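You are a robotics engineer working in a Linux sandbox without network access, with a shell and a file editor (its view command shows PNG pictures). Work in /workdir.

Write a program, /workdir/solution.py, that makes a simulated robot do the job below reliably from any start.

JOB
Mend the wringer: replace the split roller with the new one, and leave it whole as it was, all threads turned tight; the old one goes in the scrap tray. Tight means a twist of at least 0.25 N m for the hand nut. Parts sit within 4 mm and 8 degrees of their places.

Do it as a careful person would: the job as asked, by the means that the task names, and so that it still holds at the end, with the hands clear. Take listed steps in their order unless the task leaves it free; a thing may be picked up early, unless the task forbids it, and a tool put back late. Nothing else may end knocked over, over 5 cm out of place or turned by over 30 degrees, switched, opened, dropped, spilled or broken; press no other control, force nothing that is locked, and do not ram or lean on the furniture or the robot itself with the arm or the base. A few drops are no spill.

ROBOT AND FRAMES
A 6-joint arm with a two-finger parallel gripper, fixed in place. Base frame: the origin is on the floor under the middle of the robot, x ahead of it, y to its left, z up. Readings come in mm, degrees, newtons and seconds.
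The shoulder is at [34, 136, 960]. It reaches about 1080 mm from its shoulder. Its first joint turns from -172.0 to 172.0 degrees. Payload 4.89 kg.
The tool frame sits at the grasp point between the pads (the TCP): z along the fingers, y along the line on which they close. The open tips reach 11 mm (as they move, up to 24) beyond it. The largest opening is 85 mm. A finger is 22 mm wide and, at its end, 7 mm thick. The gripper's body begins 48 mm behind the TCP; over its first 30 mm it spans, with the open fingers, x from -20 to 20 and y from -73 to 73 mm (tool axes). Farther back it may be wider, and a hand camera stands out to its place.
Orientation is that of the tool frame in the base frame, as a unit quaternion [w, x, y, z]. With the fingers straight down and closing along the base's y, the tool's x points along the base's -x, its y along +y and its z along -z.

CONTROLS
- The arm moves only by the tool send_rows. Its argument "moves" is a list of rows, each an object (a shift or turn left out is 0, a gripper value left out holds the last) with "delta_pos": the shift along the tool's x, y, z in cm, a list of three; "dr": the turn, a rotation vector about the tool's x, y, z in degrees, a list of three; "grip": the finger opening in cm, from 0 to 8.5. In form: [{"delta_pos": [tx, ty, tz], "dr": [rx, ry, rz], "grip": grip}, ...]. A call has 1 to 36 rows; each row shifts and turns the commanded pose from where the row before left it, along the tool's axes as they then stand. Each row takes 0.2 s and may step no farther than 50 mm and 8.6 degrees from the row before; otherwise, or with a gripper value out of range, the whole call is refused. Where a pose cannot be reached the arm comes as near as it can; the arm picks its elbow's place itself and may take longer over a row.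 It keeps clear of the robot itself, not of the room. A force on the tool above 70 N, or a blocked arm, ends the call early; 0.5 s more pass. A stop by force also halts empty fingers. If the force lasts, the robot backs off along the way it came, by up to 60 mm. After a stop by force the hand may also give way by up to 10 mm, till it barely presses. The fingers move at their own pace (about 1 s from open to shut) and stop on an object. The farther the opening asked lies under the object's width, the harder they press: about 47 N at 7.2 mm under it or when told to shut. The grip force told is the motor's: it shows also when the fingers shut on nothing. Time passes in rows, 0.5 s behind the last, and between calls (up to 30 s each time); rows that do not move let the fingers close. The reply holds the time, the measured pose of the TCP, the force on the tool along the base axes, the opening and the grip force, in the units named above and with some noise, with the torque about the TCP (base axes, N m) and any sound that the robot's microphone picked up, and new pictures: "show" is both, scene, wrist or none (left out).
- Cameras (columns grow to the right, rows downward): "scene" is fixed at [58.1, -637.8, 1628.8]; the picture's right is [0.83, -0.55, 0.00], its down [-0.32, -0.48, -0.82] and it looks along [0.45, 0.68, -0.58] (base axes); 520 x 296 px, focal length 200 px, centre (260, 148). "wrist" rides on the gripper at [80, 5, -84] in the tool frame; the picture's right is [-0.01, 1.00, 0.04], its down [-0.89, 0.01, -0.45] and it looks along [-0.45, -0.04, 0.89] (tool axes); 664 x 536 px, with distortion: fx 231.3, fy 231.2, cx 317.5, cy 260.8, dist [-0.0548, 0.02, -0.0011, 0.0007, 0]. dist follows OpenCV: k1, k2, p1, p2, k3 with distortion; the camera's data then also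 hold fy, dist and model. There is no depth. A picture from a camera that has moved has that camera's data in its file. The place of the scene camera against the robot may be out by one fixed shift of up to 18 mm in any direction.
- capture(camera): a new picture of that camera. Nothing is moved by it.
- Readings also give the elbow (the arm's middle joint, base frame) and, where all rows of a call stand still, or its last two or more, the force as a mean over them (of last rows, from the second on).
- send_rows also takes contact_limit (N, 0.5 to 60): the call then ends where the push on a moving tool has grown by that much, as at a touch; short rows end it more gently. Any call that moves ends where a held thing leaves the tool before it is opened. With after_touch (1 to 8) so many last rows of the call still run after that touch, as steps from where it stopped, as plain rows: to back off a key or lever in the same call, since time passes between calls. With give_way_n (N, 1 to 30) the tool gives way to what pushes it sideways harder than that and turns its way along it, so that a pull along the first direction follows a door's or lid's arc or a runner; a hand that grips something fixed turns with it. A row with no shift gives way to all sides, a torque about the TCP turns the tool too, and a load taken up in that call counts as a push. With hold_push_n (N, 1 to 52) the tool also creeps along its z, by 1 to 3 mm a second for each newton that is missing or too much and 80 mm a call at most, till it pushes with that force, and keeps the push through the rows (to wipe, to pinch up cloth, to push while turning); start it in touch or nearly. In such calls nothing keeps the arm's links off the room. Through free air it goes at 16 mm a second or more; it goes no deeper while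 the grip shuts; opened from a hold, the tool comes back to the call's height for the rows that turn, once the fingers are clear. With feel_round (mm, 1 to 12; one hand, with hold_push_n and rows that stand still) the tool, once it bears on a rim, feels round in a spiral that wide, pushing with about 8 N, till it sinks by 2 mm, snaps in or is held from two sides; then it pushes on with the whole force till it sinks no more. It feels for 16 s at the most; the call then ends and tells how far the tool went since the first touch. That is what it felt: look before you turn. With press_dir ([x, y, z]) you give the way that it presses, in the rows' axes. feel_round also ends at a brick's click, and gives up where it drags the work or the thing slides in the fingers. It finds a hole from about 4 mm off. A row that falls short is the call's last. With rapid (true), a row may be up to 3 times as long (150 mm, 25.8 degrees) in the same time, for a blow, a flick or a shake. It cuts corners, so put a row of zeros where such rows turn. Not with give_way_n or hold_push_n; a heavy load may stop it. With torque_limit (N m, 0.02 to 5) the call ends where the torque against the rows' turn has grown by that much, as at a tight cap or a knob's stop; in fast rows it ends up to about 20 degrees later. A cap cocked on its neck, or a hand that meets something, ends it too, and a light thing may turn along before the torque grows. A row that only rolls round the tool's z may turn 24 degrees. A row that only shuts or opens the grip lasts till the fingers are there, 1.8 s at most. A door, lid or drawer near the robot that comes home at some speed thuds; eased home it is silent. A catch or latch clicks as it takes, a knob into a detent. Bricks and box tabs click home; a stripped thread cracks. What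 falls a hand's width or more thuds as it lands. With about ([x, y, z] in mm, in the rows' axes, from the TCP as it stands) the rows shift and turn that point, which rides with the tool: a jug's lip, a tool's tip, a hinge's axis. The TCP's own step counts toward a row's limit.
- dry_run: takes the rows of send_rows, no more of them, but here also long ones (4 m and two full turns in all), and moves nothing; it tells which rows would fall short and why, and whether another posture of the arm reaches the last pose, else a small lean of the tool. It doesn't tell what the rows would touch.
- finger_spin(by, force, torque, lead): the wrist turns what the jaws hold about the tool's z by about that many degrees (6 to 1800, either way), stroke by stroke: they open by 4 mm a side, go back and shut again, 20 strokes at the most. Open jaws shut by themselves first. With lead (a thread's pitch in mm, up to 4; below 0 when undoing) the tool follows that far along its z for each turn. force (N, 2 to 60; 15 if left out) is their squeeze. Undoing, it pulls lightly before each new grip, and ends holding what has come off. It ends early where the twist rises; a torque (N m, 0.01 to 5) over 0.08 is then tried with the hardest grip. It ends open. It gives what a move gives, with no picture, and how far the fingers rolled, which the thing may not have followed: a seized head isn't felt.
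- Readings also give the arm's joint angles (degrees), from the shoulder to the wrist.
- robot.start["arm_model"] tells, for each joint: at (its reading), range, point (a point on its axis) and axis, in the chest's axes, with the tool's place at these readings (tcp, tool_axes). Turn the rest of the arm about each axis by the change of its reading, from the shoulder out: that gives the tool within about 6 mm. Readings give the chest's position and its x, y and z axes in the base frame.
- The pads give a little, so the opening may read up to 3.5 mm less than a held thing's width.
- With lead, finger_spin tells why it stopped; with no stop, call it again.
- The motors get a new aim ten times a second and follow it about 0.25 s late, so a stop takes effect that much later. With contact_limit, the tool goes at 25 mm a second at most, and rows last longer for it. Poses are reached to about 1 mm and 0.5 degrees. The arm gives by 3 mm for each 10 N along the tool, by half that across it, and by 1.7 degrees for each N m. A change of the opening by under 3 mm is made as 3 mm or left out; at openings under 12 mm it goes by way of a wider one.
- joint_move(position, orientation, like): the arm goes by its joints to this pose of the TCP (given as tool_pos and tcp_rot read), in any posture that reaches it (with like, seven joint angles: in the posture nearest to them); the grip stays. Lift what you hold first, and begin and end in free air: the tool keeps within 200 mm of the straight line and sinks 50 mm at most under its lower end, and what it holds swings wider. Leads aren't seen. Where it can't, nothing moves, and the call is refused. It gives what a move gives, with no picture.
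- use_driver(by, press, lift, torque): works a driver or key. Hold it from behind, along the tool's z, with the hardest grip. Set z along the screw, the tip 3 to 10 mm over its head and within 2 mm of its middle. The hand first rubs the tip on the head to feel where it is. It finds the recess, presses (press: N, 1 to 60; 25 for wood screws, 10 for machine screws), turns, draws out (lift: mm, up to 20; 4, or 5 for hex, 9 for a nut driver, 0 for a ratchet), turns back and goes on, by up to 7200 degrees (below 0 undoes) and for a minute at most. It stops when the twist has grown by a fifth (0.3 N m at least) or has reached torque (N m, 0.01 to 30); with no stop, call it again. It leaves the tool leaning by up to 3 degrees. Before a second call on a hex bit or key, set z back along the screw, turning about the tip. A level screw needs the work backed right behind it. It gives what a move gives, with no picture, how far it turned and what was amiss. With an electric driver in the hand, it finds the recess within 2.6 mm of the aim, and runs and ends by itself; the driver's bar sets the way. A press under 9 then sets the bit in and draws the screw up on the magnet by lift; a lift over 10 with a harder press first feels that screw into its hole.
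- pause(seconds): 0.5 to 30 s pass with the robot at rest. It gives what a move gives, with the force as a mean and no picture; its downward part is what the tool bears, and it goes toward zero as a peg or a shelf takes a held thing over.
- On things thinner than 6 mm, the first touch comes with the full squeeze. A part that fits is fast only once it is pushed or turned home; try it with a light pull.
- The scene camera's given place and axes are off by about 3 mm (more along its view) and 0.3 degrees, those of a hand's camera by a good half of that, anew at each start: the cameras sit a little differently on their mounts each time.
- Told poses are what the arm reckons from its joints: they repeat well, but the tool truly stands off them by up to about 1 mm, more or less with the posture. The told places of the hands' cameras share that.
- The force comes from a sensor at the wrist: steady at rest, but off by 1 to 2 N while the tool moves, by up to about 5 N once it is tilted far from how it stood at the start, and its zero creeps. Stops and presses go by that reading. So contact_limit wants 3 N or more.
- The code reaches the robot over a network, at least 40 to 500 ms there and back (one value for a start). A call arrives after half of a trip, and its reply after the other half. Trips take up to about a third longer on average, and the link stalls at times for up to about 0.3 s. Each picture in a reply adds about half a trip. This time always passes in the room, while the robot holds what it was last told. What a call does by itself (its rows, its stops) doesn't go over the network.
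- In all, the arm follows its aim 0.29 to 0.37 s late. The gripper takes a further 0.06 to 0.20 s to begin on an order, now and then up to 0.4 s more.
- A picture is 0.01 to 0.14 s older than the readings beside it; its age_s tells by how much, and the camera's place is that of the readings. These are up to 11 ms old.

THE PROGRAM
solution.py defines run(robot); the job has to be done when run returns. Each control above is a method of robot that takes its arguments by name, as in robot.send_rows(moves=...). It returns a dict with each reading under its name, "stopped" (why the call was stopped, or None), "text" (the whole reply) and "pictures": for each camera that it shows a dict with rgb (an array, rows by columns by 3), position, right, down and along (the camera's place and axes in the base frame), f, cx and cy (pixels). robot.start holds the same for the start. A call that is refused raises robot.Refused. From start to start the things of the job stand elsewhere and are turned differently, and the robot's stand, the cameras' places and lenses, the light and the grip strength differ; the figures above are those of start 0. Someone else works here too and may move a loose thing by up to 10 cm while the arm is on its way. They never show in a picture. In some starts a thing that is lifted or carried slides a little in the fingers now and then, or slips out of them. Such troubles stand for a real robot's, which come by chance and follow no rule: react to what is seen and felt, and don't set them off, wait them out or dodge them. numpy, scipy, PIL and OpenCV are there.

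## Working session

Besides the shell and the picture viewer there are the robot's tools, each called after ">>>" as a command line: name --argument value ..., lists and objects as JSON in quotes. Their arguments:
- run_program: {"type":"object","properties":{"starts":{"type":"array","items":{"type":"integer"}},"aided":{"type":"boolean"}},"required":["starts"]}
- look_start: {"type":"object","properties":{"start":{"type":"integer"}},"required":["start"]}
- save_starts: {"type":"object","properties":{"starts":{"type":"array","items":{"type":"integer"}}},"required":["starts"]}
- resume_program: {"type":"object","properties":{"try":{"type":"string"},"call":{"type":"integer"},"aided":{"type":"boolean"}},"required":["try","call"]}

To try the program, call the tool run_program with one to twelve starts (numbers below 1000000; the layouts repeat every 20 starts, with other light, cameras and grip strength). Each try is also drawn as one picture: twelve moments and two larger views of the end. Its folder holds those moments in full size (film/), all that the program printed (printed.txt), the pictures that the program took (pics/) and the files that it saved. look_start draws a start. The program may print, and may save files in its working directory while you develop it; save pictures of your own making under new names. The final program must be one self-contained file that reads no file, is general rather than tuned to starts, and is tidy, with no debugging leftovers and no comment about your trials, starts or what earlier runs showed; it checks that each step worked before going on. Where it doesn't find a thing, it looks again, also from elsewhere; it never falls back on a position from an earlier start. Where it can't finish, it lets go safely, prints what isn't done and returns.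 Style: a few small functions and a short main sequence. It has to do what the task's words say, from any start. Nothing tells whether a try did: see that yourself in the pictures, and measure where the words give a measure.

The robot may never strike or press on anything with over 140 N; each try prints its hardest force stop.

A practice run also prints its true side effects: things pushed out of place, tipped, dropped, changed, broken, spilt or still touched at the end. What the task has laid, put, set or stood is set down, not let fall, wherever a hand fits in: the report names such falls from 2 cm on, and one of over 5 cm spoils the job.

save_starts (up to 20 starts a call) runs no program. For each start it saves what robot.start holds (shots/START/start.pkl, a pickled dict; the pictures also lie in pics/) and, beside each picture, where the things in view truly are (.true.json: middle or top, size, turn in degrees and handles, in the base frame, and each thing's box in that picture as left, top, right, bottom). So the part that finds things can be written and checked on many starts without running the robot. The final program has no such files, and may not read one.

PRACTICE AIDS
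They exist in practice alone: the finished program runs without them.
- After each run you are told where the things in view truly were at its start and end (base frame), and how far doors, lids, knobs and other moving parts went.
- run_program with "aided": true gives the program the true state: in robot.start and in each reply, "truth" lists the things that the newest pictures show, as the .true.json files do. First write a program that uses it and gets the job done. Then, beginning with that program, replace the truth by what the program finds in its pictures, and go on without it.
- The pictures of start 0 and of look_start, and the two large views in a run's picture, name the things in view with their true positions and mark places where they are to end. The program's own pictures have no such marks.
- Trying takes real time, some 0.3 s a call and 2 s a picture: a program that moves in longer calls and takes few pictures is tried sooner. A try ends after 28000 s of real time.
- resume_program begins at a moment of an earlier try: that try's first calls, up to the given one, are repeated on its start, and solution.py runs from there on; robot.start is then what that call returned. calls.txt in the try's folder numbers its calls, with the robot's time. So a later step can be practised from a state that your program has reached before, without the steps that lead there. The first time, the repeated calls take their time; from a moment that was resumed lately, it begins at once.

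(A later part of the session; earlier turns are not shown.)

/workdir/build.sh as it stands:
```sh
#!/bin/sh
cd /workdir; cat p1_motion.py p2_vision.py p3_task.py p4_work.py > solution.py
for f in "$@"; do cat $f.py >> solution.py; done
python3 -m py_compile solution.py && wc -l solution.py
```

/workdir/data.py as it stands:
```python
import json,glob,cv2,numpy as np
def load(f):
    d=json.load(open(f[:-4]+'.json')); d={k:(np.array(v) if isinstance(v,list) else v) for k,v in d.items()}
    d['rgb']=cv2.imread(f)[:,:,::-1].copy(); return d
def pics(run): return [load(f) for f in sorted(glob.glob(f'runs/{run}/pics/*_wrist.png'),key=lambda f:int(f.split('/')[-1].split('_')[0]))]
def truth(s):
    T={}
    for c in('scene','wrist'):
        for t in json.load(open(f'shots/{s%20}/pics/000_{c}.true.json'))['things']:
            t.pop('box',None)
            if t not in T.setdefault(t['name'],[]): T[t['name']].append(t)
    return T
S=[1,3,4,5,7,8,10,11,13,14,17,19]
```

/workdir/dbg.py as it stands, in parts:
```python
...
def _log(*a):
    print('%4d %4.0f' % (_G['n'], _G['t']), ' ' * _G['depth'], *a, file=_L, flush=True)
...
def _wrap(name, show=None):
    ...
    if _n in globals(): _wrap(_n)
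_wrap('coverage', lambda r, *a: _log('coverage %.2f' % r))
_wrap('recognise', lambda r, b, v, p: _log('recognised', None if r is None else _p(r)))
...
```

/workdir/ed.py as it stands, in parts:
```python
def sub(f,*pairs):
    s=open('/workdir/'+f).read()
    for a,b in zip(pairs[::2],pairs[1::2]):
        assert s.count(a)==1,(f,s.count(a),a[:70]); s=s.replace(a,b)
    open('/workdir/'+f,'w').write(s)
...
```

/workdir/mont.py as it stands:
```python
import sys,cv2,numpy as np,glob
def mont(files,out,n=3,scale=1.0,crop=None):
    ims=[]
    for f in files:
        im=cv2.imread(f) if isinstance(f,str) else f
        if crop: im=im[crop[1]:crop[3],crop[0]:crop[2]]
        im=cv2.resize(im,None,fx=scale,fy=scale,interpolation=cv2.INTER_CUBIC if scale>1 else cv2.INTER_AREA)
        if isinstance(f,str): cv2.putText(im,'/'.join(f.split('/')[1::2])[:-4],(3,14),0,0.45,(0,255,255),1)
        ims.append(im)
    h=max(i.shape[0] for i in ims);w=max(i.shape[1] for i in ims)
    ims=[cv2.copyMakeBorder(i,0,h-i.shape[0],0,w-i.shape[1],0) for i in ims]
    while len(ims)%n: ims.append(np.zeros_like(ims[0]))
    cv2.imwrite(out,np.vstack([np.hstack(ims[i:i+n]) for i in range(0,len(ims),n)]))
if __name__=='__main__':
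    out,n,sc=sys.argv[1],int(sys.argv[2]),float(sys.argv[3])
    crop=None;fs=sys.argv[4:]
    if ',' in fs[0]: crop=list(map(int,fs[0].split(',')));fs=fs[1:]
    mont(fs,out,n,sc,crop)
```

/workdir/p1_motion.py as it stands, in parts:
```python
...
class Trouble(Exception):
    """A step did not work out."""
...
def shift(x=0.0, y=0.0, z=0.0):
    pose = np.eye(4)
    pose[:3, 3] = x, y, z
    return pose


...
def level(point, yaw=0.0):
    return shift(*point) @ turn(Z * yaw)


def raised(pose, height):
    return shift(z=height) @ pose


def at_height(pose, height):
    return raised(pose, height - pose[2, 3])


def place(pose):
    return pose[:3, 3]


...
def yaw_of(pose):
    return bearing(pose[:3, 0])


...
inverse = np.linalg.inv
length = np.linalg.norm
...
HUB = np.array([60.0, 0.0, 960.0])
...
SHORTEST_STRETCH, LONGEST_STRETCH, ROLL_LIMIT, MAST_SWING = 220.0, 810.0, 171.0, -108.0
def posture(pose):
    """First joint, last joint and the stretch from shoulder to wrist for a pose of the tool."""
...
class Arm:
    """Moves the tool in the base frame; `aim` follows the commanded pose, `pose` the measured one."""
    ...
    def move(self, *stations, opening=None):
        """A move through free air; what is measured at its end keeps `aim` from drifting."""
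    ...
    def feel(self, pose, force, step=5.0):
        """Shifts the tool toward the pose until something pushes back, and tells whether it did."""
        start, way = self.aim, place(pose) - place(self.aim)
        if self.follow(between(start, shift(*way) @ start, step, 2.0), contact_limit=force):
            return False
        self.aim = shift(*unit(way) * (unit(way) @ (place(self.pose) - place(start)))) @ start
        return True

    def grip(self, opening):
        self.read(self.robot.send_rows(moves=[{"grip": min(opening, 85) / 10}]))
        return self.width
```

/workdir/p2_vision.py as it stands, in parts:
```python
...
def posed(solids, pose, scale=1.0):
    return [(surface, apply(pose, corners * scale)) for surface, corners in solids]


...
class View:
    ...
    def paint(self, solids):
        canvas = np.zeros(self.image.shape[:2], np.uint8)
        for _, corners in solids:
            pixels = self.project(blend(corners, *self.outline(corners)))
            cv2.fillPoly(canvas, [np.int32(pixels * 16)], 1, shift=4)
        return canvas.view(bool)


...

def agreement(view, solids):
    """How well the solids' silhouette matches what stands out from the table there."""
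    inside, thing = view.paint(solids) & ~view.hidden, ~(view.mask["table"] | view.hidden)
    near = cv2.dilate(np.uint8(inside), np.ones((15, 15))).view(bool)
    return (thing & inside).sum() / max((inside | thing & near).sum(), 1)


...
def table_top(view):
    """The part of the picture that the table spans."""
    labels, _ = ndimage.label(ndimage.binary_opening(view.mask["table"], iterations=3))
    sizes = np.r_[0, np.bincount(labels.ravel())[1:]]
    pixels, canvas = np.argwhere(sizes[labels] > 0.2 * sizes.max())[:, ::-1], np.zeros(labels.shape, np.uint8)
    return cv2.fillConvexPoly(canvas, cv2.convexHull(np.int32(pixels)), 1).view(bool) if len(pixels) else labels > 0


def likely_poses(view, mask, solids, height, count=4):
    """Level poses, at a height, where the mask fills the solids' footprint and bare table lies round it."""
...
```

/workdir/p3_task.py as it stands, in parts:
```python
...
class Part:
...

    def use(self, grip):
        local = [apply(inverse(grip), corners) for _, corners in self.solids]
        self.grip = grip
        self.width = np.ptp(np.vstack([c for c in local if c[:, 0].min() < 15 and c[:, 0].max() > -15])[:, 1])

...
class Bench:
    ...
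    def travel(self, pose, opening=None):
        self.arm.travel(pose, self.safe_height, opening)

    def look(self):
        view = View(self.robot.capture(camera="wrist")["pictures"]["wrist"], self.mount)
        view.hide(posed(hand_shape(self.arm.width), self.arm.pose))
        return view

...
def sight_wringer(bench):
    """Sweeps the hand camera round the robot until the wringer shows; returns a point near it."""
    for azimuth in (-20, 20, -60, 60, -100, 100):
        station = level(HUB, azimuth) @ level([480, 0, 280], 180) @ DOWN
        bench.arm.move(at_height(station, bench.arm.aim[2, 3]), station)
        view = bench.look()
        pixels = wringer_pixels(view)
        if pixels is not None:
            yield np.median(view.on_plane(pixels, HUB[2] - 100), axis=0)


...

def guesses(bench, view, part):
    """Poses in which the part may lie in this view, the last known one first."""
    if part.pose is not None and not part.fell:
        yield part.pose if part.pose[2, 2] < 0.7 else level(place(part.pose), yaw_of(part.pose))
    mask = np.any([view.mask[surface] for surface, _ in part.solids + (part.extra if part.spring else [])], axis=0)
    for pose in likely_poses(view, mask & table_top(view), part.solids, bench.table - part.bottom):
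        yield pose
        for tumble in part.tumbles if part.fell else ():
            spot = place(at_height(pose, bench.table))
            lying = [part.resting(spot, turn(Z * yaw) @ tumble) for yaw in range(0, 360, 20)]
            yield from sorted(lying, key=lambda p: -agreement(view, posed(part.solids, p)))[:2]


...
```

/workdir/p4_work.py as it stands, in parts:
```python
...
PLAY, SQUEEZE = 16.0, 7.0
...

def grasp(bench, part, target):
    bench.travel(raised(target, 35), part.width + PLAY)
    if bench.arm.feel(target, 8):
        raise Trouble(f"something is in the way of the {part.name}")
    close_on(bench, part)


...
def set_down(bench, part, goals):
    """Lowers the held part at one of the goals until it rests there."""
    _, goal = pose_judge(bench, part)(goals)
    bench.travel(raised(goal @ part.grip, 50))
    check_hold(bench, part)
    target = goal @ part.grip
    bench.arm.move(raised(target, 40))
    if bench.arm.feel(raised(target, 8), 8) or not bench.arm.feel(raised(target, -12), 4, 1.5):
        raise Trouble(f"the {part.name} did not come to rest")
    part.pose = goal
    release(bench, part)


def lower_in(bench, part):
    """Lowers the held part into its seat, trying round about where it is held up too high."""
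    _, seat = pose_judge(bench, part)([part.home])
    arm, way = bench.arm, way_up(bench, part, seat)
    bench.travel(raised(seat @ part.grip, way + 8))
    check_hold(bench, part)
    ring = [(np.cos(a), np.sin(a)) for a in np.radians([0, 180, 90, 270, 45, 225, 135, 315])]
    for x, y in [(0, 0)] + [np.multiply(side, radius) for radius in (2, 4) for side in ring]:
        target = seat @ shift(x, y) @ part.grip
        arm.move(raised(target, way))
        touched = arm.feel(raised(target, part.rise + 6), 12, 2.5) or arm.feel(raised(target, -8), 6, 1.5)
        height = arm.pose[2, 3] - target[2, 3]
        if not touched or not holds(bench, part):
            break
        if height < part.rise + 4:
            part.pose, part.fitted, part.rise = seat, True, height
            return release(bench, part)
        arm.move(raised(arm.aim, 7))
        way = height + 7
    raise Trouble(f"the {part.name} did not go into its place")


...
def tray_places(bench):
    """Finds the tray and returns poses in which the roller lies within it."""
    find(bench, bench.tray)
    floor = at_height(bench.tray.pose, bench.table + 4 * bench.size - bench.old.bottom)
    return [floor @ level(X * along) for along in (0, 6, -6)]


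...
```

>>> run_program --starts '[2,5,8,9,12,14,15,17,18,19]' --aided true

```text
start 2: the program ran to its end; ended at 596 s after 249 calls; force stops 0; side effects: none; picture: runs/018_start2/film.png
truly, at the start (base frame, mm): new roller middle [760.0, -306.0, 820.0], turned -54.0 degrees; bearing block middle [691.0, -426.0, 938.0], turned -139.0 degrees; pressure spring middle [691.0, -426.0, 969.0], turned -139.0 degrees; bearing block middle [497.0, -598.0, 938.0], turned -139.0 degrees; top bar middle [594.0, -512.0, 995.0], turned -139.0 degrees; hand nut middle [674.0, -407.0, 1015.0], turned 16.0 degrees; hand nut middle [514.0, -617.0, 1016.0], turned -132.0 degrees; split roller middle [594.0, -512.0, 909.0], turned -139.0 degrees; wring scrap top [291.0, -864.0, 794.0], turned -111.0 degrees
truly, at the end (base frame, mm): new roller middle [760.0, -306.0, 820.0], turned -54.0 degrees; bearing block middle [654.0, -154.0, 813.0], turned -139.0 degrees; pressure spring middle [654.0, -154.0, 844.0], turned -139.0 degrees; bearing block middle [298.0, -484.0, 813.0], turned -139.0 degrees; pressure spring middle [298.0, -484.0, 844.0], turned -138.0 degrees; top bar middle [456.0, -355.0, 800.0], turned -139.0 degrees; hand nut middle [623.0, -242.0, 800.0], turned -120.0 degrees; hand nut middle [363.0, -535.0, 800.0], turned 76.0 degrees; split roller middle [301.0, -861.0, 816.0], turned -21.0 degrees; wring scrap top [291.0, -865.0, 794.0], turned -111.0 degrees; wringer crank middle [584.0, -521.0, 862.0], turned to 0.0 degrees (shut 0.0, open 360.0)
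truly, parts that move: wringer crank turns from 0 (shut) to 360 (open) degrees: 0 at the start, 0 to 0 on the way, 0 at the end
Trouble: the split roller did not come up
Trouble: the split roller was not found
Trouble: the split roller was not found
Trouble: the split roller was not found
Trouble: the split roller was not found
Not done: the split roller could not be dealt with

start 5: the program ran to its end; ended at 809 s after 362 calls; force stops 0; side effects: none; picture: runs/018_start5/film.png
truly, at the start (base frame, mm): new roller middle [795.0, -99.0, 724.0], turned -124.0 degrees; bearing block middle [614.0, 57.0, 837.0], turned -97.0 degrees; bearing block middle [588.0, -173.0, 837.0], turned -97.0 degrees; top bar middle [601.0, -58.0, 888.0], turned -97.0 degrees; hand nut middle [591.0, 60.0, 905.0], turned -97.0 degrees; hand nut middle [611.0, -176.0, 905.0], turned -97.0 degrees; split roller middle [601.0, -58.0, 810.0], turned -97.0 degrees; wring scrap top [522.0, -358.0, 708.0], turned -67.0 degrees; wringer crank middle [600.0, -70.0, 769.0], turned to 0.0 degrees (shut 0.0, open 360.0)
truly, at the end (base frame, mm): new roller middle [600.0, -59.0, 810.0], turned -97.0 degrees; bearing block middle [615.0, 57.0, 837.0], turned -97.0 degrees; bearing block middle [588.0, -174.0, 837.0], turned -97.0 degrees; top bar middle [601.0, -59.0, 888.0], turned -97.0 degrees; hand nut middle [591.0, 60.0, 905.0], turned 62.0 degrees; hand nut middle [611.0, -176.0, 905.0], turned 78.0 degrees; split roller middle [524.0, -356.0, 727.0], turned 24.0 degrees; wring scrap top [522.0, -358.0, 708.0], turned -67.0 degrees; wringer crank middle [600.0, -70.0, 769.0], turned to 0.0 degrees (shut 0.0, open 360.0)
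truly, parts that move: wringer crank turns from 0 (shut) to 360 (open) degrees: 0 at the start, 0 to 0 on the way, 0 at the end

start 8: the program ran to its end; ended at 1300 s after 526 calls; force stops 0; side effects: none; picture: runs/018_start8/film.png
truly, at the start (base frame, mm): new roller middle [652.0, -530.0, 789.0], turned -25.0 degrees; bearing block middle [633.0, -618.0, 910.0], turned -141.0 degrees; bearing block middle [441.0, -772.0, 910.0], turned -141.0 degrees; top bar middle [537.0, -695.0, 964.0], turned -141.0 degrees; hand nut middle [617.0, -599.0, 983.0], turned -82.0 degrees; hand nut middle [456.0, -791.0, 982.0], turned 1.0 degrees; split roller middle [537.0, -695.0, 881.0], turned -141.0 degrees; wring scrap top [207.0, -851.0, 772.0], turned -159.0 degrees
truly, at the end (base frame, mm): new roller middle [536.0, -696.0, 881.0], turned 39.0 degrees; bearing block middle [633.0, -618.0, 910.0], turned -141.0 degrees; pressure spring middle [633.0, -618.0, 939.0], turned -141.0 degrees; bearing block middle [440.0, -772.0, 910.0], turned -141.0 degrees; pressure spring middle [441.0, -773.0, 939.0], turned -142.0 degrees; top bar middle [537.0, -695.0, 964.0], turned -141.0 degrees; hand nut middle [617.0, -599.0, 982.0], turned 43.0 degrees; hand nut middle [456.0, -791.0, 982.0], turned -60.0 degrees; split roller middle [210.0, -849.0, 793.0], turned -69.0 degrees; wring scrap top [207.0, -851.0, 772.0], turned -159.0 degrees; wringer crank middle [527.0, -703.0, 837.0], turned to 0.0 degrees (shut 0.0, open 360.0)
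truly, parts that move: wringer crank turns from 0 (shut) to 360 (open) degrees: 0 at the start, 0 to 0 on the way, 0 at the end
Trouble: the fingers missed the hand nut

start 9: the program ran to its end; ended at 1 s after 1 calls; force stops 0; side effects: none; picture: runs/018_start9/film.png
truly, at the start (base frame, mm): new roller middle [624.0, -305.0, 811.0], turned -55.0 degrees; bearing block middle [582.0, -462.0, 932.0], turned -133.0 degrees; pressure spring middle [582.0, -462.0, 961.0], turned -133.0 degrees; bearing block middle [412.0, -642.0, 932.0], turned -133.0 degrees; pressure spring middle [412.0, -642.0, 961.0], turned -133.0 degrees; top bar middle [497.0, -552.0, 986.0], turned -133.0 degrees; hand nut middle [430.0, -659.0, 1005.0], turned 86.0 degrees; split roller middle [497.0, -552.0, 903.0], turned -133.0 degrees; wring scrap top [292.0, -864.0, 794.0], turned -134.0 degrees
truly, at the end (base frame, mm): new roller middle [624.0, -305.0, 811.0], turned -55.0 degrees; bearing block middle [582.0, -462.0, 932.0], turned -133.0 degrees; pressure spring middle [582.0, -462.0, 961.0], turned -133.0 degrees; bearing block middle [412.0, -642.0, 932.0], turned -133.0 degrees; pressure spring middle [412.0, -642.0, 961.0], turned -133.0 degrees; top bar middle [497.0, -552.0, 986.0], turned -133.0 degrees; hand nut middle [564.0, -445.0, 1006.0], turned -112.0 degrees; hand nut middle [430.0, -659.0, 1005.0], turned 86.0 degrees; split roller middle [497.0, -552.0, 903.0], turned -133.0 degrees; wring scrap top [292.0, -864.0, 794.0], turned -134.0 degrees
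Not done: a move was stopped (out of reach)

start 12: the program ran to its end; ended at 873 s after 348 calls; force stops 0; side effects: none; picture: runs/018_start12/film.png
truly, at the start (base frame, mm): new roller middle [736.0, -212.0, 792.0], turned -57.0 degrees; bearing block middle [706.0, -290.0, 910.0], turned -128.0 degrees; pressure spring middle [706.0, -290.0, 938.0], turned -128.0 degrees; bearing block middle [558.0, -479.0, 910.0], turned -128.0 degrees; pressure spring middle [558.0, -479.0, 938.0], turned -128.0 degrees; top bar middle [632.0, -384.0, 963.0], turned -128.0 degrees; hand nut middle [687.0, -275.0, 982.0], turned 36.0 degrees; hand nut middle [577.0, -494.0, 981.0], turned -128.0 degrees; split roller middle [632.0, -384.0, 882.0], turned -128.0 degrees; wring scrap top [426.0, -658.0, 776.0], turned -150.0 degrees
truly, at the end (base frame, mm): new roller middle [632.0, -386.0, 882.0], turned -128.0 degrees; bearing block middle [707.0, -290.0, 910.0], turned -128.0 degrees; pressure spring middle [707.0, -290.0, 938.0], turned -128.0 degrees; bearing block middle [558.0, -479.0, 910.0], turned -128.0 degrees; pressure spring middle [558.0, -480.0, 938.0], turned -128.0 degrees; top bar middle [633.0, -384.0, 963.0], turned -128.0 degrees; hand nut middle [687.0, -275.0, 981.0], turned 92.0 degrees; hand nut middle [577.0, -494.0, 981.0], turned -111.0 degrees; split roller middle [432.0, -662.0, 796.0], turned -60.0 degrees; wring scrap top [426.0, -659.0, 776.0], turned -150.0 degrees; wringer crank middle [625.0, -394.0, 839.0], turned to 0.0 degrees (shut 0.0, open 360.0)
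truly, parts that move: wringer crank turns from 0 (shut) to 360 (open) degrees: 0 at the start, 0 to 0 on the way, 0 at the end

start 14: the program ran to its end; ended at 891 s after 371 calls; force stops 0; side effects: none; picture: runs/018_start14/film.png
truly, at the start (base frame, mm): new roller middle [689.0, -399.0, 700.0], turned 148.0 degrees; bearing block middle [441.0, -605.0, 804.0], turned -139.0 degrees; pressure spring middle [441.0, -605.0, 830.0], turned -139.0 degrees; top bar middle [521.0, -534.0, 851.0], turned -139.0 degrees; hand nut middle [455.0, -621.0, 869.0], turned -155.0 degrees; split roller middle [521.0, -534.0, 780.0], turned -139.0 degrees; wring scrap top [375.0, -759.0, 685.0], turned -129.0 degrees; wringer crank middle [513.0, -541.0, 741.0], turned to 0.0 degrees (shut 0.0, open 360.0)
truly, at the end (base frame, mm): new roller middle [520.0, -535.0, 779.0], turned 41.0 degrees; bearing block middle [601.0, -464.0, 804.0], turned -139.0 degrees; bearing block middle [440.0, -606.0, 804.0], turned -139.0 degrees; top bar middle [521.0, -535.0, 851.0], turned -138.0 degrees; hand nut middle [587.0, -447.0, 867.0], turned 116.0 degrees; hand nut middle [455.0, -621.0, 867.0], turned 152.0 degrees; split roller middle [372.0, -772.0, 703.0], turned -39.0 degrees; wring scrap top [375.0, -759.0, 685.0], turned -129.0 degrees; wringer crank middle [513.0, -541.0, 741.0], turned to 0.0 degrees (shut 0.0, open 360.0)
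truly, parts that move: wringer crank turns from 0 (shut) to 360 (open) degrees: 0 at the start, 0 to 0 on the way, 0 at the end
Trouble: a move was stopped (stopped in row 6: the held thing left the tool; the commanded pose is now the measured one)

start 15: the program ran to its end; ended at 1030 s after 356 calls; force stops 0; side effects: none; picture: runs/018_start15/film.png
truly, at the start (base frame, mm): new roller middle [721.0, 110.0, 784.0], turned -154.0 degrees; bearing block middle [786.0, 59.0, 913.0], turned -87.0 degrees; pressure spring middle [786.0, 59.0, 944.0], turned -87.0 degrees; bearing block middle [801.0, -205.0, 913.0], turned -87.0 degrees; top bar middle [793.0, -73.0, 971.0], turned -87.0 degrees; hand nut middle [759.0, 57.0, 992.0], turned -136.0 degrees; hand nut middle [827.0, -204.0, 993.0], turned -56.0 degrees; split roller middle [793.0, -73.0, 882.0], turned -87.0 degrees; wring scrap top [742.0, -508.0, 766.0], turned -65.0 degrees
truly, at the end (base frame, mm): new roller middle [794.0, -75.0, 882.0], turned -87.0 degrees; bearing block middle [786.0, 58.0, 913.0], turned -87.0 degrees; pressure spring middle [786.0, 58.0, 944.0], turned -87.0 degrees; bearing block middle [800.0, -206.0, 913.0], turned -87.0 degrees; pressure spring middle [801.0, -207.0, 944.0], turned -87.0 degrees; top bar middle [794.0, -74.0, 971.0], turned -87.0 degrees; hand nut middle [759.0, 57.0, 991.0], turned -158.0 degrees; hand nut middle [827.0, -204.0, 991.0], turned -16.0 degrees; split roller middle [746.0, -504.0, 788.0], turned 24.0 degrees; wring scrap top [743.0, -508.0, 766.0], turned -65.0 degrees; wringer crank middle [794.0, -87.0, 835.0], turned to 0.0 degrees (shut 0.0, open 360.0)
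truly, parts that move: wringer crank turns from 0 (shut) to 360 (open) degrees: 0 at the start, 0 to 0 on the way, 0 at the end

start 17: the program ran to its end; ended at 873 s after 353 calls; force stops 0; side effects: none; picture: runs/018_start17/film.png
truly, at the start (base frame, mm): new roller middle [339.0, -503.0, 737.0], turned -145.0 degrees; bearing block middle [543.0, -506.0, 854.0], turned -149.0 degrees; pressure spring middle [543.0, -506.0, 882.0], turned -149.0 degrees; top bar middle [441.0, -566.0, 906.0], turned -149.0 degrees; hand nut middle [531.0, -485.0, 926.0], turned -128.0 degrees; split roller middle [441.0, -566.0, 826.0], turned -149.0 degrees; wring scrap top [133.0, -716.0, 721.0], turned -178.0 degrees
truly, at the end (base frame, mm): new roller middle [440.0, -567.0, 826.0], turned -149.0 degrees; bearing block middle [544.0, -505.0, 854.0], turned -149.0 degrees; pressure spring middle [544.0, -506.0, 882.0], turned -150.0 degrees; bearing block middle [338.0, -628.0, 854.0], turned -149.0 degrees; pressure spring middle [339.0, -628.0, 882.0], turned -149.0 degrees; top bar middle [440.0, -566.0, 906.0], turned -149.0 degrees; hand nut middle [531.0, -485.0, 924.0], turned -25.0 degrees; hand nut middle [351.0, -648.0, 924.0], turned 72.0 degrees; split roller middle [121.0, -720.0, 741.0], turned -88.0 degrees; wring scrap top [133.0, -717.0, 721.0], turned -178.0 degrees; wringer crank middle [430.0, -573.0, 784.0], turned to 0.0 degrees (shut 0.0, open 360.0)
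truly, parts that move: wringer crank turns from 0 (shut) to 360 (open) degrees: 0 at the start, 0 to 0 on the way, 0 at the end

start 18: the program ran to its end; ended at 946 s after 359 calls; force stops 0; side effects: none; picture: runs/018_start18/film.png
truly, at the start (base frame, mm): new roller middle [830.0, 175.0, 822.0], turned 9.0 degrees; bearing block middle [808.0, -10.0, 947.0], turned -99.0 degrees; pressure spring middle [808.0, -10.0, 979.0], turned -99.0 degrees; bearing block middle [765.0, -280.0, 947.0], turned -99.0 degrees; top bar middle [787.0, -145.0, 1007.0], turned -99.0 degrees; hand nut middle [781.0, -6.0, 1028.0], turned 60.0 degrees; hand nut middle [792.0, -284.0, 1028.0], turned 150.0 degrees; split roller middle [787.0, -145.0, 916.0], turned -99.0 degrees; wring scrap top [778.0, -583.0, 795.0], turned -103.0 degrees
truly, at the end (base frame, mm): new roller middle [786.0, -146.0, 916.0], turned -99.0 degrees; bearing block middle [808.0, -11.0, 947.0], turned -99.0 degrees; pressure spring middle [808.0, -10.0, 979.0], turned -96.0 degrees; bearing block middle [765.0, -280.0, 947.0], turned -99.0 degrees; pressure spring middle [765.0, -280.0, 979.0], turned -100.0 degrees; top bar middle [787.0, -144.0, 1007.0], turned -99.0 degrees; hand nut middle [781.0, -6.0, 1027.0], turned 56.0 degrees; hand nut middle [792.0, -284.0, 1027.0], turned -144.0 degrees; split roller middle [784.0, -579.0, 818.0], turned -13.0 degrees; wring scrap top [778.0, -584.0, 795.0], turned -103.0 degrees; wringer crank middle [784.0, -159.0, 867.0], turned to 0.0 degrees (shut 0.0, open 360.0)
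truly, parts that move: wringer crank turns from 0 (shut) to 360 (open) degrees: 0 at the start, 0 to 0 on the way, 0 at the end

start 19: the program ran to its end; ended at 790 s after 356 calls; force stops 0; side effects: none; picture: runs/018_start19/film.png
truly, at the start (base frame, mm): new roller middle [906.0, -176.0, 706.0], turned 126.0 degrees; bearing block middle [743.0, -470.0, 819.0], turned -134.0 degrees; pressure spring middle [743.0, -470.0, 847.0], turned -134.0 degrees; top bar middle [663.0, -554.0, 870.0], turned -134.0 degrees; hand nut middle [726.0, -454.0, 888.0], turned 70.0 degrees; split roller middle [663.0, -554.0, 792.0], turned -134.0 degrees; wring scrap top [413.0, -723.0, 690.0], turned -155.0 degrees
truly, at the end (base frame, mm): new roller middle [662.0, -555.0, 792.0], turned 46.0 degrees; bearing block middle [744.0, -469.0, 819.0], turned -134.0 degrees; pressure spring middle [744.0, -469.0, 847.0], turned -134.0 degrees; bearing block middle [583.0, -638.0, 819.0], turned -134.0 degrees; pressure spring middle [583.0, -638.0, 847.0], turned -133.0 degrees; top bar middle [664.0, -554.0, 870.0], turned -134.0 degrees; hand nut middle [726.0, -454.0, 887.0], turned 63.0 degrees; hand nut middle [600.0, -654.0, 887.0], turned -125.0 degrees; split roller middle [405.0, -733.0, 710.0], turned -65.0 degrees; wring scrap top [413.0, -724.0, 690.0], turned -156.0 degrees; wringer crank middle [655.0, -562.0, 751.0], turned to 0.0 degrees (shut 0.0, open 360.0); roller cradle middle [814.0, -302.0, 699.0], turned -140.0 degrees
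truly, parts that move: wringer crank turns from 0 (shut) to 360 (open) degrees: 0 at the start, 0 to 0 on the way, 0 at the end
Trouble: the fingers missed the hand nut
```

```bash
cd /workdir; cat runs/018_start9/log.txt | head; cat runs/018_start9/calls.txt | head -5 | cut -c1-400; grep -n "scrap" -A60 runs/018_start2/log.txt | head -120 | cut -c1-200
```

```text
   1    1  TEXT out of reach, approached as far as the arm can: row 1 (row 1: the arm would meet the robot's body; short by 5.0 mm and 0.0 degrees)
   1    1  END real 1 cpu 1
1 1.1 s send_rows
53: 135  331  > scrap split roller
54: 135  331   > find scrap tray
55: 137  337     fit#6 [-1.3  3.5  6.6 -0.   0.  -1.5] q0.94 scrap tray err [1.5 4.9 6.6] yaw 19.5
56- 137  337    recognised [ 292.5 -859.1  797.     0.     0.   158.5]
57: 139  341     fit#7 [-3.9  0.3  3.4 -0.  -0.  -1.4] q0.88 scrap tray err [-0.9  0.3  3.4] yaw 19.6
58- 139  341    recognised [ 290.1 -863.7  793.9   -0.    -0.   158.6]
59- 139  341   grip [ 0.   0.   9.7 -0.   0.   0. ] tool z [ 0. -0. -1.] [-54.  85. 659.]
60- 141  350   feel (8,) False [ 0.2 -0.2 -0.1] [0.2 0.2 0.8] w 59.2
61- 143  355   STOP stopped in row 10: the held thing left the tool; the commanded pose is now the measured one 36.8
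62- 143  355   feel (25,) True [  0.2  -0.1 -98.6] [ 0.8 -0.1 -0.4] w 36.8
63: 143  355   TROUBLE scrap the split roller did not come up
64- 143  355  > free_hand split roller
65: 145  358  > scrap split roller
66: 145  358   > find scrap tray
67: 147  362     fit#8 [ 0.4  0.5  1.7  0.  -0.  -0. ] q0.96 scrap tray err [-0.5  0.8  5. ] yaw 21.0
68- 147  362    recognised [ 290.5 -863.2  795.5   -0.    -0.   158.6]
69- 147  362   grip [ 0.   0.   9.7 -0.   0.   0. ] tool z [ 0. -0. -1.] [-54.  85. 659.]
70- 149  371   feel (8,) False [-0.3 -0.5  0.7] [-0.1  0.   1.1] w 60.0
71- 151  380   feel (25,) False [ 0.4 -0.4  0.5] [ 0.2 -0.3 -2.4] w 42.4
72: 151  380   > find scrap tray
73: 153  384     fit#9 [ 5.8  5.1  2.7 -0.  -0.  -0. ] q0.95 scrap tray err [5.3 5.9 7.8] yaw 21.0
74- 153  384    recognised [ 296.3 -858.1  798.3   -0.     0.   158.6]
75- 153  384   > set_down split roller
76- 155  388    fit#10 [-0.8 -0.2  1.2 -0.   0.4 -0.1] q1.00 split roller err [ 1.5 -0.1 -2.3] yaw -0.4
77- 157  392    feel (8,) False [ 0.  -0.7  0.5] [-0.5  0.2 -1.7] w 42.4
78- 158  395    feel (4, 1.5) True [-0.1 -0.9 11.3] [1.  1.2 0.2] w 42.4
79- 160  397   > find split roller
80- 162  402    recognised None
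81- 164  406    recognised None
82- 166  410    recognised None
83- 168  414    recognised None
84- 170  420    recognised None
85- 172  426    recognised None
86- 174  432    recognised None
87- 176  437    recognised None
88- 178  441    recognised None
89- 178  441    TROUBLE find the split roller was not found
90: 178  441   TROUBLE scrap the split roller was not found
91- 178  441  > free_hand split roller
92: 180  444  > scrap split roller
93: 180  444   > find scrap tray
94: 182  450     fit#11 [-5.2 -6.1 -2.4  0.  -0.   0.1] q0.96 scrap tray err [0.2 0.7 5.4] yaw 21.1
95- 182  450    recognised [ 291.2 -864.3  795.9   -0.    -0.   158.6]
96- 182  450   > find split roller
97- 184  452    recognised None
98- 186  455    recognised None
99- 188  459    recognised None
100- 190  464    recognised None
101- 192  469    recognised None
102- 194  476    recognised None
103- 196  481    recognised None
104- 198  487    recognised None
105- 200  491    recognised None
106- 200  491    TROUBLE find the split roller was not found
107: 200  491   TROUBLE scrap the split roller was not found
108- 200  491  > free_hand split roller
109: 202  494  > scrap split roller
110: 202  494   > find scrap tray
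111: 204  500     fit#12 [-0.3 -0.1 -0.5  0.  -0.   0. ] q0.97 scrap tray err [-0.1  0.6  4.9] yaw 21.0
112- 204  500    recognised [ 290.9 -864.4  795.4   -0.    -0.   158.7]
113- 204  500   > find split roller
114- 206  501    recognised None
115- 208  505    recognised None
116- 210  509    recognised None
117- 212  513    recognised None
118- 214  519    recognised None
119- 216  525    recognised None
120- 218  531    recognised None
121- 220  536    recognised None
122- 222  540    recognised None
123- 222  540    TROUBLE find the split roller was not found
124: 222  540   TROUBLE scrap the split roller was not found
125- 222  540  > free_hand split roller
126: 224  543  > scrap split roller
127: 224  543   > find scrap tray
128: 226  549     fit#13 [-0.   0.1 -0.2  0.  -0.  -0.1] q0.97 scrap tray err [-0.1  0.8  4.7] yaw 20.9
129- 226  549    recognised [ 290.9 -864.2  795.2   -0.    -0.   158.6]
130- 226  549   > find split roller
131- 228  551    recognised None
132- 230  554    recognised None
133- 232  558    recognised None
134- 234  563    recognised None
135- 236  568    recognised None
136- 238  575    recognised None
137- 240  580    recognised None
138- 242  586    recognised None
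139- 244  590    recognised None
140- 244  590    TROUBLE find the split roller was not found
141: 244  590   TROUBLE scrap the split roller was not found
142- 248  596  END real 530 cpu 32
```

```bash
cd /workdir && grep -n "TROUBLE" -B12 -A14 runs/018_start8/log.txt | cut -c1-200; grep -n "TROUBLE" -B12 -A14 runs/018_start19/log.txt | cut -c1-200
```

```text
136- 277  737   feel (8,) False [-0.2  0.3  0. ] [ 0.3 -0.6  0.1] w 47.1
137- 279  742   feel (25,) False [-0.4  0.8 -0.2] [ 0.1 -0.5 -2.7] w 31.5
138- 279  742   > lower_in top bar
139- 281  746    fit#23 [-0.7  0.1 -1.2 -0.3  0.2 -0.1] q0.82 top bar err [14.1 11.6  6.2] yaw -0.2
140- 283  752    feel (12, 2.5) False [-0.4 -0.3 -0.5] [ 0.4 -0.6 -2.1] w 31.5
141- 284  754    feel (6, 1.5) True [-0.5 -0.5  9.3] [-0.2 -0.7 -1.2] w 31.5
142- 286  757  > put_in hand nut
143- 286  757   grip [ 2.   0.  28.1 -0.   7.   0. ] tool z [ 0.02 -0.12 -0.99] [-83.  -2. 618.]
144- 288  762    fit#24 [ 3.1  0.1  0.2 -0.  -0.  -0.2] q1.00 hand nut err [0.4 0.5 2. ] yaw 22.8
145- 288  762   recognised [ 288.4 -723.5  767.9   -0.     0.    98.4]
146- 288  762   grip [ 2.   0.  28.1 -0.   7.   0. ] tool z [ 0.02 -0.12 -0.99] [-83.  -1. 619.]
147- 290  766   feel (8,) False [0.4 0.5 0.3] [ 0.  -0.3 -0.8] w 48.8
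148: 291  768   TROUBLE put_in the fingers missed the hand nut
149- 291  768  > free_hand hand nut
150- 293  771  > put_in hand nut
151- 293  771   grip [ 2.   0.  28.1 -0.   7.   0. ] tool z [ 0.02 -0.12 -0.99] [-83.  -1. 619.]
152- 295  772    fit#25 [0. 0. 0. 0. 0. 0.] q0.00 hand nut err [-30.6  49.5   2. ] yaw 18.0
153- 295  772    fit#26 [ 0.5 -1.3  0.3 -0.  -0.  -0.5] q1.00 hand nut err [ 0.4 -0.5  2. ] yaw 17.5
154- 295  772   recognised [ 319.4 -773.5  767.9   -0.     0.   179.5]
155- 295  772   grip [ 2.   0.  28.1 -0.   7.   0. ] tool z [-0.   -0.12 -0.99] [-81.  10. 678.]
156- 297  778    fit#27 [-0.  -0.3  0.3  0.  -0.  -1.4] q0.99 hand nut err [ 0.4 -0.8  2.3] yaw 16.6
157- 297  778   recognised [ 319.4 -773.8  768.3   -0.    -0.    88.1]
158- 297  778   grip [ 2.   0.  28.1 -0.   7.   0. ] tool z [-0.   -0.12 -0.99] [-80.  11. 679.]
159- 299  782   feel (8,) False [-0.3  0.1  0.2] [-0.3 -0.3 -0.8] w 48.8
160- 301  787   feel (25,) False [-0.2  0.2 -0.1] [-0.6 -0.2 -1.8] w 31.5
161- 301  787   > lower_in hand nut
162- 303  791    fit#28 [-0.1  0.1  0.3 -0.  -0.4  0. ] q0.82 hand nut err [-0.3  0.2  6.6] yaw 15.7
130- 229  513   feel (8,) False [-0.4 -0.2 -0. ] [ 0.6 -0.2  0.5] w 45.6
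131- 231  517   feel (25,) False [-0.7  0.4 -0.1] [ 0.4 -0.4 -3.4] w 29.5
132- 231  517   > lower_in top bar
133- 233  521    fit#21 [-0.  -0.9 -0.9 -0.1  0.  -0.2] q0.88 top bar err [6.7 8.5 7. ] yaw 0.3
134- 235  526    feel (12, 2.5) False [-0.  -0.2  0.4] [ 0.2  0.  -2.2] w 29.5
135- 236  528    feel (6, 1.5) True [-0.  -0.2  9. ] [ 0.8 -0.3 -1.9] w 29.5
136- 238  530  > put_in hand nut
137- 238  530   grip [ 0.   0.  27.1 -0.   0.   0. ] tool z [ 0.  0. -1.] [-85. -11. 590.]
138- 240  536    fit#22 [-1.7 -0.4  0.3  0.  -0.  -0.1] q1.00 hand nut err [-1.3  0.2  2.8] yaw 38.9
139- 240  536   recognised [ 253.7 -675.8  686.4   -0.    -0.   106.1]
140- 240  536   grip [ 0.   0.  27.1 -0.   0.   0. ] tool z [ 0.  0. -1.] [-85. -11. 590.]
141- 242  540   feel (8,) False [-0.6  0.3  0.1] [ 1.1 -0.4  1.5] w 47.2
142: 243  541   TROUBLE put_in the fingers missed the hand nut
143- 243  541  > free_hand hand nut
144- 245  544  > put_in hand nut
145- 245  544   grip [ 0.   0.  27.1 -0.   0.   0. ] tool z [ 0.  0. -1.] [-85. -11. 590.]
146- 247  545    fit#23 [0. 0. 0. 0. 0. 0.] q0.00 hand nut err [64.7 46.2  2.8] yaw 39.0
147- 247  545    fit#24 [-0.3 -1.1  0.1 -0.  -0.   0.3] q0.99 hand nut err [-0.6  0.8  2.6] yaw 39.3
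148- 247  545   recognised [ 188.4 -721.2  686.3   -0.    -0.    40.3]
149- 247  545   grip [ 0.   0.  27.1 -0.   0.   0. ] tool z [ 0. -0. -1.] [-90. -11. 620.]
150- 249  550    fit#25 [-0.3 -0.5  0.1 -0.  -0.   0.3] q1.00 hand nut err [-0.9  0.4  2.7] yaw 39.3
151- 249  550   recognised [ 188.1 -721.6  686.4   -0.    -0.   100.6]
152- 249  550   grip [ 0.   0.  27.1 -0.   0.   0. ] tool z [ 0. -0. -1.] [-90. -11. 621.]
153- 251  554   feel (8,) False [-0.6  0.1 -0.1] [ 0.7 -0.3  1.1] w 47.2
154- 253  557   feel (25,) False [-0.4 -0.3  0.5] [ 0.8 -0.3  0. ] w 30.0
155- 253  557   > lower_in hand nut
156- 255  562    fit#26 [ 0.2 -0.5  0.  -0.  -0.5  0. ] q0.67 hand nut err [-0.9 -0.1  6.7] yaw -41.6
```

```bash
cd /workdir && cat lib.py; python3 - <<'E'
from lib import *
import pickle
for s in range(22):
    d=pickle.load(open(f'shots/{s}/start.pkl','rb'))
    class R: start=d
    a=Arm(R)
    print(s, d['tool_pos'], np.round(posture(a.pose)), d.get('joint angles'), round(yaw_of(a.pose)))
print(d.keys())
E
```

```text
from data import *
from mont import mont
exec(''.join(open(f).read() for f in('p1_motion.py','p2_vision.py','p3_task.py','p4_work.py')))
np.set_printoptions(precision=2,suppress=True,linewidth=220)
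def classes(v):
    im=np.full(v.image.shape,90,np.uint8)
    for n,c in(('table',(200,120,60)),('dark',(0,0,0)),('red',(0,0,255)),('wood',(0,200,255)),('white',(255,255,255))): im[v.mask[n]]=c
    return im
def picfile(run,call):
    caps=[int(l.split()[0]) for l in open(f'runs/{run}/calls.txt') if 'capture' in l]
    fs=[f for f in sorted(glob.glob(f'runs/{run}/pics/*_wrist.png'),key=lambda f:int(f.split('/')[-1].split('_')[0])) if '/000_' not in f]
    return fs[caps.index(call)]
0 [393.3, 199.9, 1183.8] [ 11.  11. 535.] [10.8, -16.9, 0.0, 98.3, 81.5, 90.0, 10.8] 180
1 [546.7, -124.8, 1108.8] [-30. -30. 548.] [-29.9, -0.9, 0.0, 95.9, 95.1, 90.0, -29.9] -180
2 [190.3, -338.7, 1290.2] [-91. -91. 619.] [-90.7, -16.3, 0.0, 81.6, 65.4, 89.9, -90.6] 180
3 [511.2, -230.8, 1162.3] [-42. -42. 590.] [-42.4, -0.4, 0.0, 87.6, 87.2, 90.0, -42.4] 180
4 [150.1, -437.3, 1234.0] [-96. -96. 610.] [-95.8, -7.4, 0.0, 83.5, 76.2, 90.0, -95.8] 180
5 [556.0, -121.6, 1121.7] [-29. -29. 563.] [-29.0, 0.2, 0.0, 92.9, 93.1, 89.9, -28.9] 180
6 [203.5, -522.4, 1162.9] [-89. -89. 615.] [-89.0, 4.5, 0.0, 82.4, 86.9, 90.0, -88.9] 180
7 [-3.2, -474.3, 1176.2] [-114. -114.  582.] [-113.9, -4.3, 0.0, 89.3, 85.1, 90.0, -113.8] 180
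8 [-9.5, -474.2, 1185.2] [-115. -115.  590.] [-114.6, -4.0, 0.0, 87.6, 83.7, 90.0, -114.6] 180
9 [-20.5, -473.6, 1217.2] [-116. -116.  616.] [-115.8, -3.2, 0.0, 82.2, 79.0, 90.0, -115.8] 180
10 [472.0, -264.5, 1199.8] [-49. -49. 608.] [-48.6, -2.3, 0.0, 83.9, 81.7, 90.0, -48.6] 180
11 [237.9, -363.6, 1205.3] [-83. -83. 563.] [-83.2, -14.0, 0.0, 93.0, 78.9, 90.0, -83.2] 180
12 [205.8, -529.5, 1151.7] [-89. -89. 612.] [-88.8, 5.5, 0.0, 83.0, 88.5, 90.0, -88.8] -180
13 [469.3, -66.6, 1274.8] [-28. -28. 629.] [-28.1, -10.0, 0.0, 79.4, 69.3, 89.9, -28.0] 180
14 [404.4, -286.8, 1057.8] [-57. -57. 472.] [-57.2, -7.6, 0.0, 109.5, 102.0, 90.0, -57.2] 180
15 [469.3, 156.3, 1173.3] [  3.   3. 554.] [3.2, -10.0, 0.0, 94.6, 84.8, 90.2, 3.1] -180
16 [151.5, -477.7, 1132.0] [-95. -95. 554.] [-95.1, -3.3, 0.0, 94.8, 91.5, 90.0, -95.3] -180
17 [548.9, -114.0, 1183.5] [-29. -29. 603.] [-28.6, -0.9, 0.0, 84.9, 84.1, 90.0, -28.6] 180
18 [246.0, -300.6, 1282.4] [-81. -81. 608.] [-80.5, -18.0, 0.0, 83.9, 66.0, 90.0, -80.5] 180
19 [309.8, -440.4, 1102.1] [-76. -76. 546.] [-75.8, -0.2, 0.0, 96.2, 96.0, 90.0, -75.7] 180
20 [471.5, 50.1, 1278.6] [-12. -12. 632.] [-11.9, -9.9, 0.0, 78.6, 68.8, 90.0, -12.0] -180
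21 [289.7, -479.9, 1170.5] [-79. -79. 614.] [-79.0, 3.2, 0.0, 82.7, 85.9, 90.0, -79.1] -180
dict_keys(['stopped', 'text', 'time_s', 'tool_pos', 'tcp_rot', 'wrist_force', 'ft_torque', 'width', 'grasp_force', 'joint angles', 'elbow', 'chest position', 'chest axes', 'pictures', 'arm_model'])
```

View /workdir/runs/018_start9/film.png

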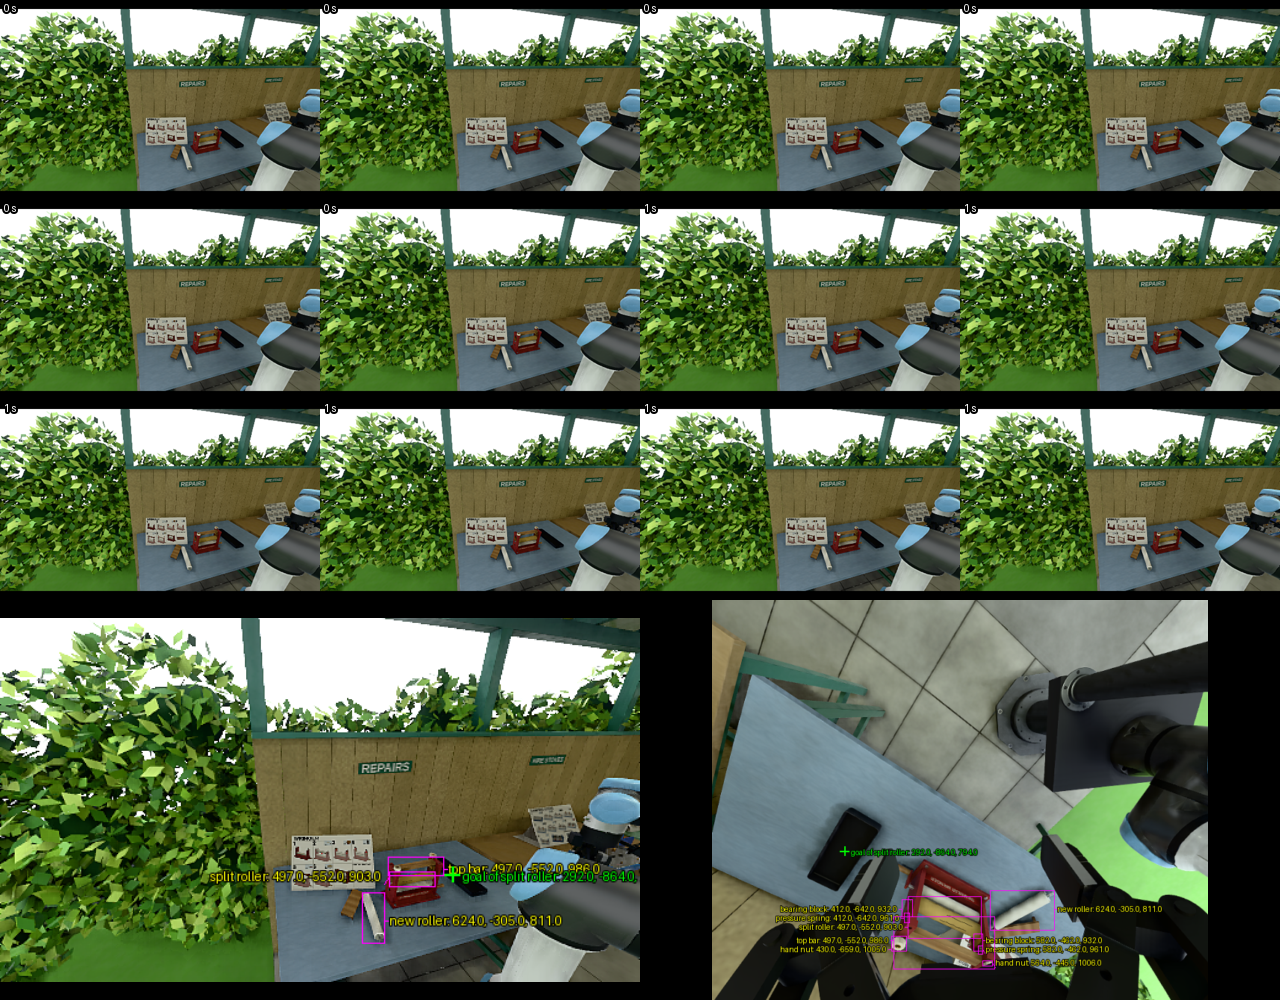

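```bash
cd /workdir && cat ed.py && python3 - <<'E'
from ed import *
sub('p3_task.py','''    for azimuth in (-20, 20, -60, 60, -100, 100):
''','''    off_the_mast = max(0.0, MAST_SWING + 15 - posture(bench.arm.aim)[0])
    bench.arm.move(level(HUB, off_the_mast) @ shift(*-HUB) @ bench.arm.aim)
    for azimuth in (-20, 20, -60, 60, -85, 100):
''',
'''    def use(self, grip):''','''    def mask_in(self, view):
        return np.any([view.mask[surface] for surface, _ in self.solids], axis=0)

    def use(self, grip):''',
'''    mask = np.any([view.mask[surface] for surface, _ in part.solids + (part.extra if part.spring else [])], axis=0)
    for pose in likely_poses(view, mask & table_top(view), part.solids, bench.table - part.bottom):
''','''    if part is bench.old and bench.tray.pose is not None:
        yield in_tray(bench)
    things = ~(view.mask["table"] | view.hidden)
    mask = part.mask_in(view) | (part.spring is not None and view.mask["steel"])
    for pose in likely_poses(view, mask & table_top(view), part.solids, bench.table - part.bottom):
''',
'''-agreement(view, posed(part.solids, p)))''','''-agreement(view, posed(part.solids, p), things))''',
'''def guesses(''','''def in_tray(bench):
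    """The pose of the split roller in the middle of the scrap tray."""
    return at_height(bench.tray.pose, bench.table + 4 * bench.size - bench.old.bottom)


def guesses(''')
sub('p2_vision.py','''def agreement(view, solids):
    """How well the solids' silhouette matches what stands out from the table there."""
    inside, thing = view.paint(solids) & ~view.hidden, ~(view.mask["table"] | view.hidden)
    near = cv2.dilate(np.uint8(inside), np.ones((15, 15))).view(bool)
    return (thing & inside).sum() / max((inside | thing & near).sum(), 1)''',
'''def agreement(view, solids, mask, margin=7):
    """How well the solids' silhouette matches the mask, within a margin of pixels round it."""
    inside = view.paint(solids) & ~view.hidden
    near = cv2.dilate(np.uint8(inside), np.ones((2 * margin + 1,) * 2)).view(bool)
    return (mask & inside).sum() / max((inside | mask & near).sum(), 1)''')
sub('p4_work.py','''def grasp(bench, part, target):
    bench.travel(raised(target, 35), part.width + PLAY)
    if bench.arm.feel(target, 8):
        raise Trouble(f"something is in the way of the {part.name}")
''','''def is_between_fingers(bench, part):
    """Whether the part shows where it was measured, rather than before or behind that place."""
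    view, ahead = bench.look(), bench.arm.pose[:3, 0]
    here, *beside = [agreement(view, posed(part.solids, shift(*ahead * way) @ part.pose), part.mask_in(view), 40)
                     for way in (0, -20, 20)]
    return here > max(0.15, *beside)


def grasp(bench, part, target):
    bench.travel(raised(target, 35), part.width + PLAY)
    if bench.arm.feel(target, 8):
        raise Trouble(f"something is in the way of the {part.name}")
    if not (part.fitted or is_between_fingers(bench, part)):
        raise Trouble(f"the {part.name} is no longer where it was seen")
''',
'''    part.pose = goal
''','''    part.pose, part.fell = goal, False
''',
'''            part.pose, part.fitted, part.rise = seat, True, height
''','''            part.pose, part.fitted, part.fell, part.rise = seat, True, False, height
''',
'''    floor = at_height(bench.tray.pose, bench.table + 4 * bench.size - bench.old.bottom)
    return [floor @ level(X * along) for along in (0, 6, -6)]''','''    return [in_tray(bench) @ shift(along) for along in (0, 6, -6)]''')
sub('dbg.py',"_wrap('coverage'","_wrap('agreement', lambda r, v, s, m, g=7: g > 7 and _log('agreement %.2f' % r))\n_wrap('coverage'")
E
cat > x2.py <<'E'

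# ================= practice drops
_follow = Arm.follow
def _dropping(s, poses, opening=None, **lim):
    b = _G.get('bench'); plan = _G.get('plan')
    if plan and b and b.held and not lim and len(poses) > 6 and b.held.name == plan[0]:
        _G['carry'] = _G.get('carry', 0) + 1
        if _G['carry'] == plan[1]:
            way = [length((place(p) - place(s.aim))[:2]) for p in poses]
            k = max(1, int(np.argmax(np.array(way) >= plan[2] * way[-1])) - 1)
            _log('DROP', plan, place(inverse(b.frame) @ poses[k]))
            _follow(s, poses[:k]); _follow(s, poses[k:k + 3], b.held.width + 6); s.grip(b.held.width - 7)
            s.stopped = 'practice drop'; s.aim = s.pose
            return False
    return _follow(s, poses, opening, **lim)
Arm.follow = _dropping
_run0 = _run
def _run(robot):
    _G['plan'] = _PLANS.get(round(robot.start['tool_pos'][0]))
    _run0(robot)
E
cat > plans.py <<'E'
import pickle,sys
P=eval(sys.argv[1]); N={'n':'hand nut','b':'bearing block','t':'top bar','o':'split roller','r':'new roller'}
d={round(pickle.load(open(f'shots/{s}/start.pkl','rb'))['tool_pos'][0]):(N[p[0]],)+p[1:] for s,p in P.items()}
assert len(d)==len(P)
open('xp.py','w').write('_PLANS = %r\n'%d)
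E
python3 plans.py "{0:('b',1,.9),1:('b',1,.5),2:('b',2,.25),3:('b',3,.3),4:('b',2,.7),5:('n',1,.3),6:('n',2,.6),7:('t',1,.25),9:('o',1,.5),10:('r',1,.3),11:('r',1,.8),12:('o',2,.7)}" && ./build.sh dbg x2 xp
```

```text
def sub(f,*pairs):
    s=open('/workdir/'+f).read()
    for a,b in zip(pairs[::2],pairs[1::2]):
        assert s.count(a)==1,(f,s.count(a),a[:70]); s=s.replace(a,b)
    open('/workdir/'+f,'w').write(s)
def span(f,a,b,new):
    s=open('/workdir/'+f).read(); i=s.index(a); j=s.index(b,i+1) if b else len(s)
    open('/workdir/'+f,'w').write(s[:i]+new+s[j:])
1256 solution.py
```

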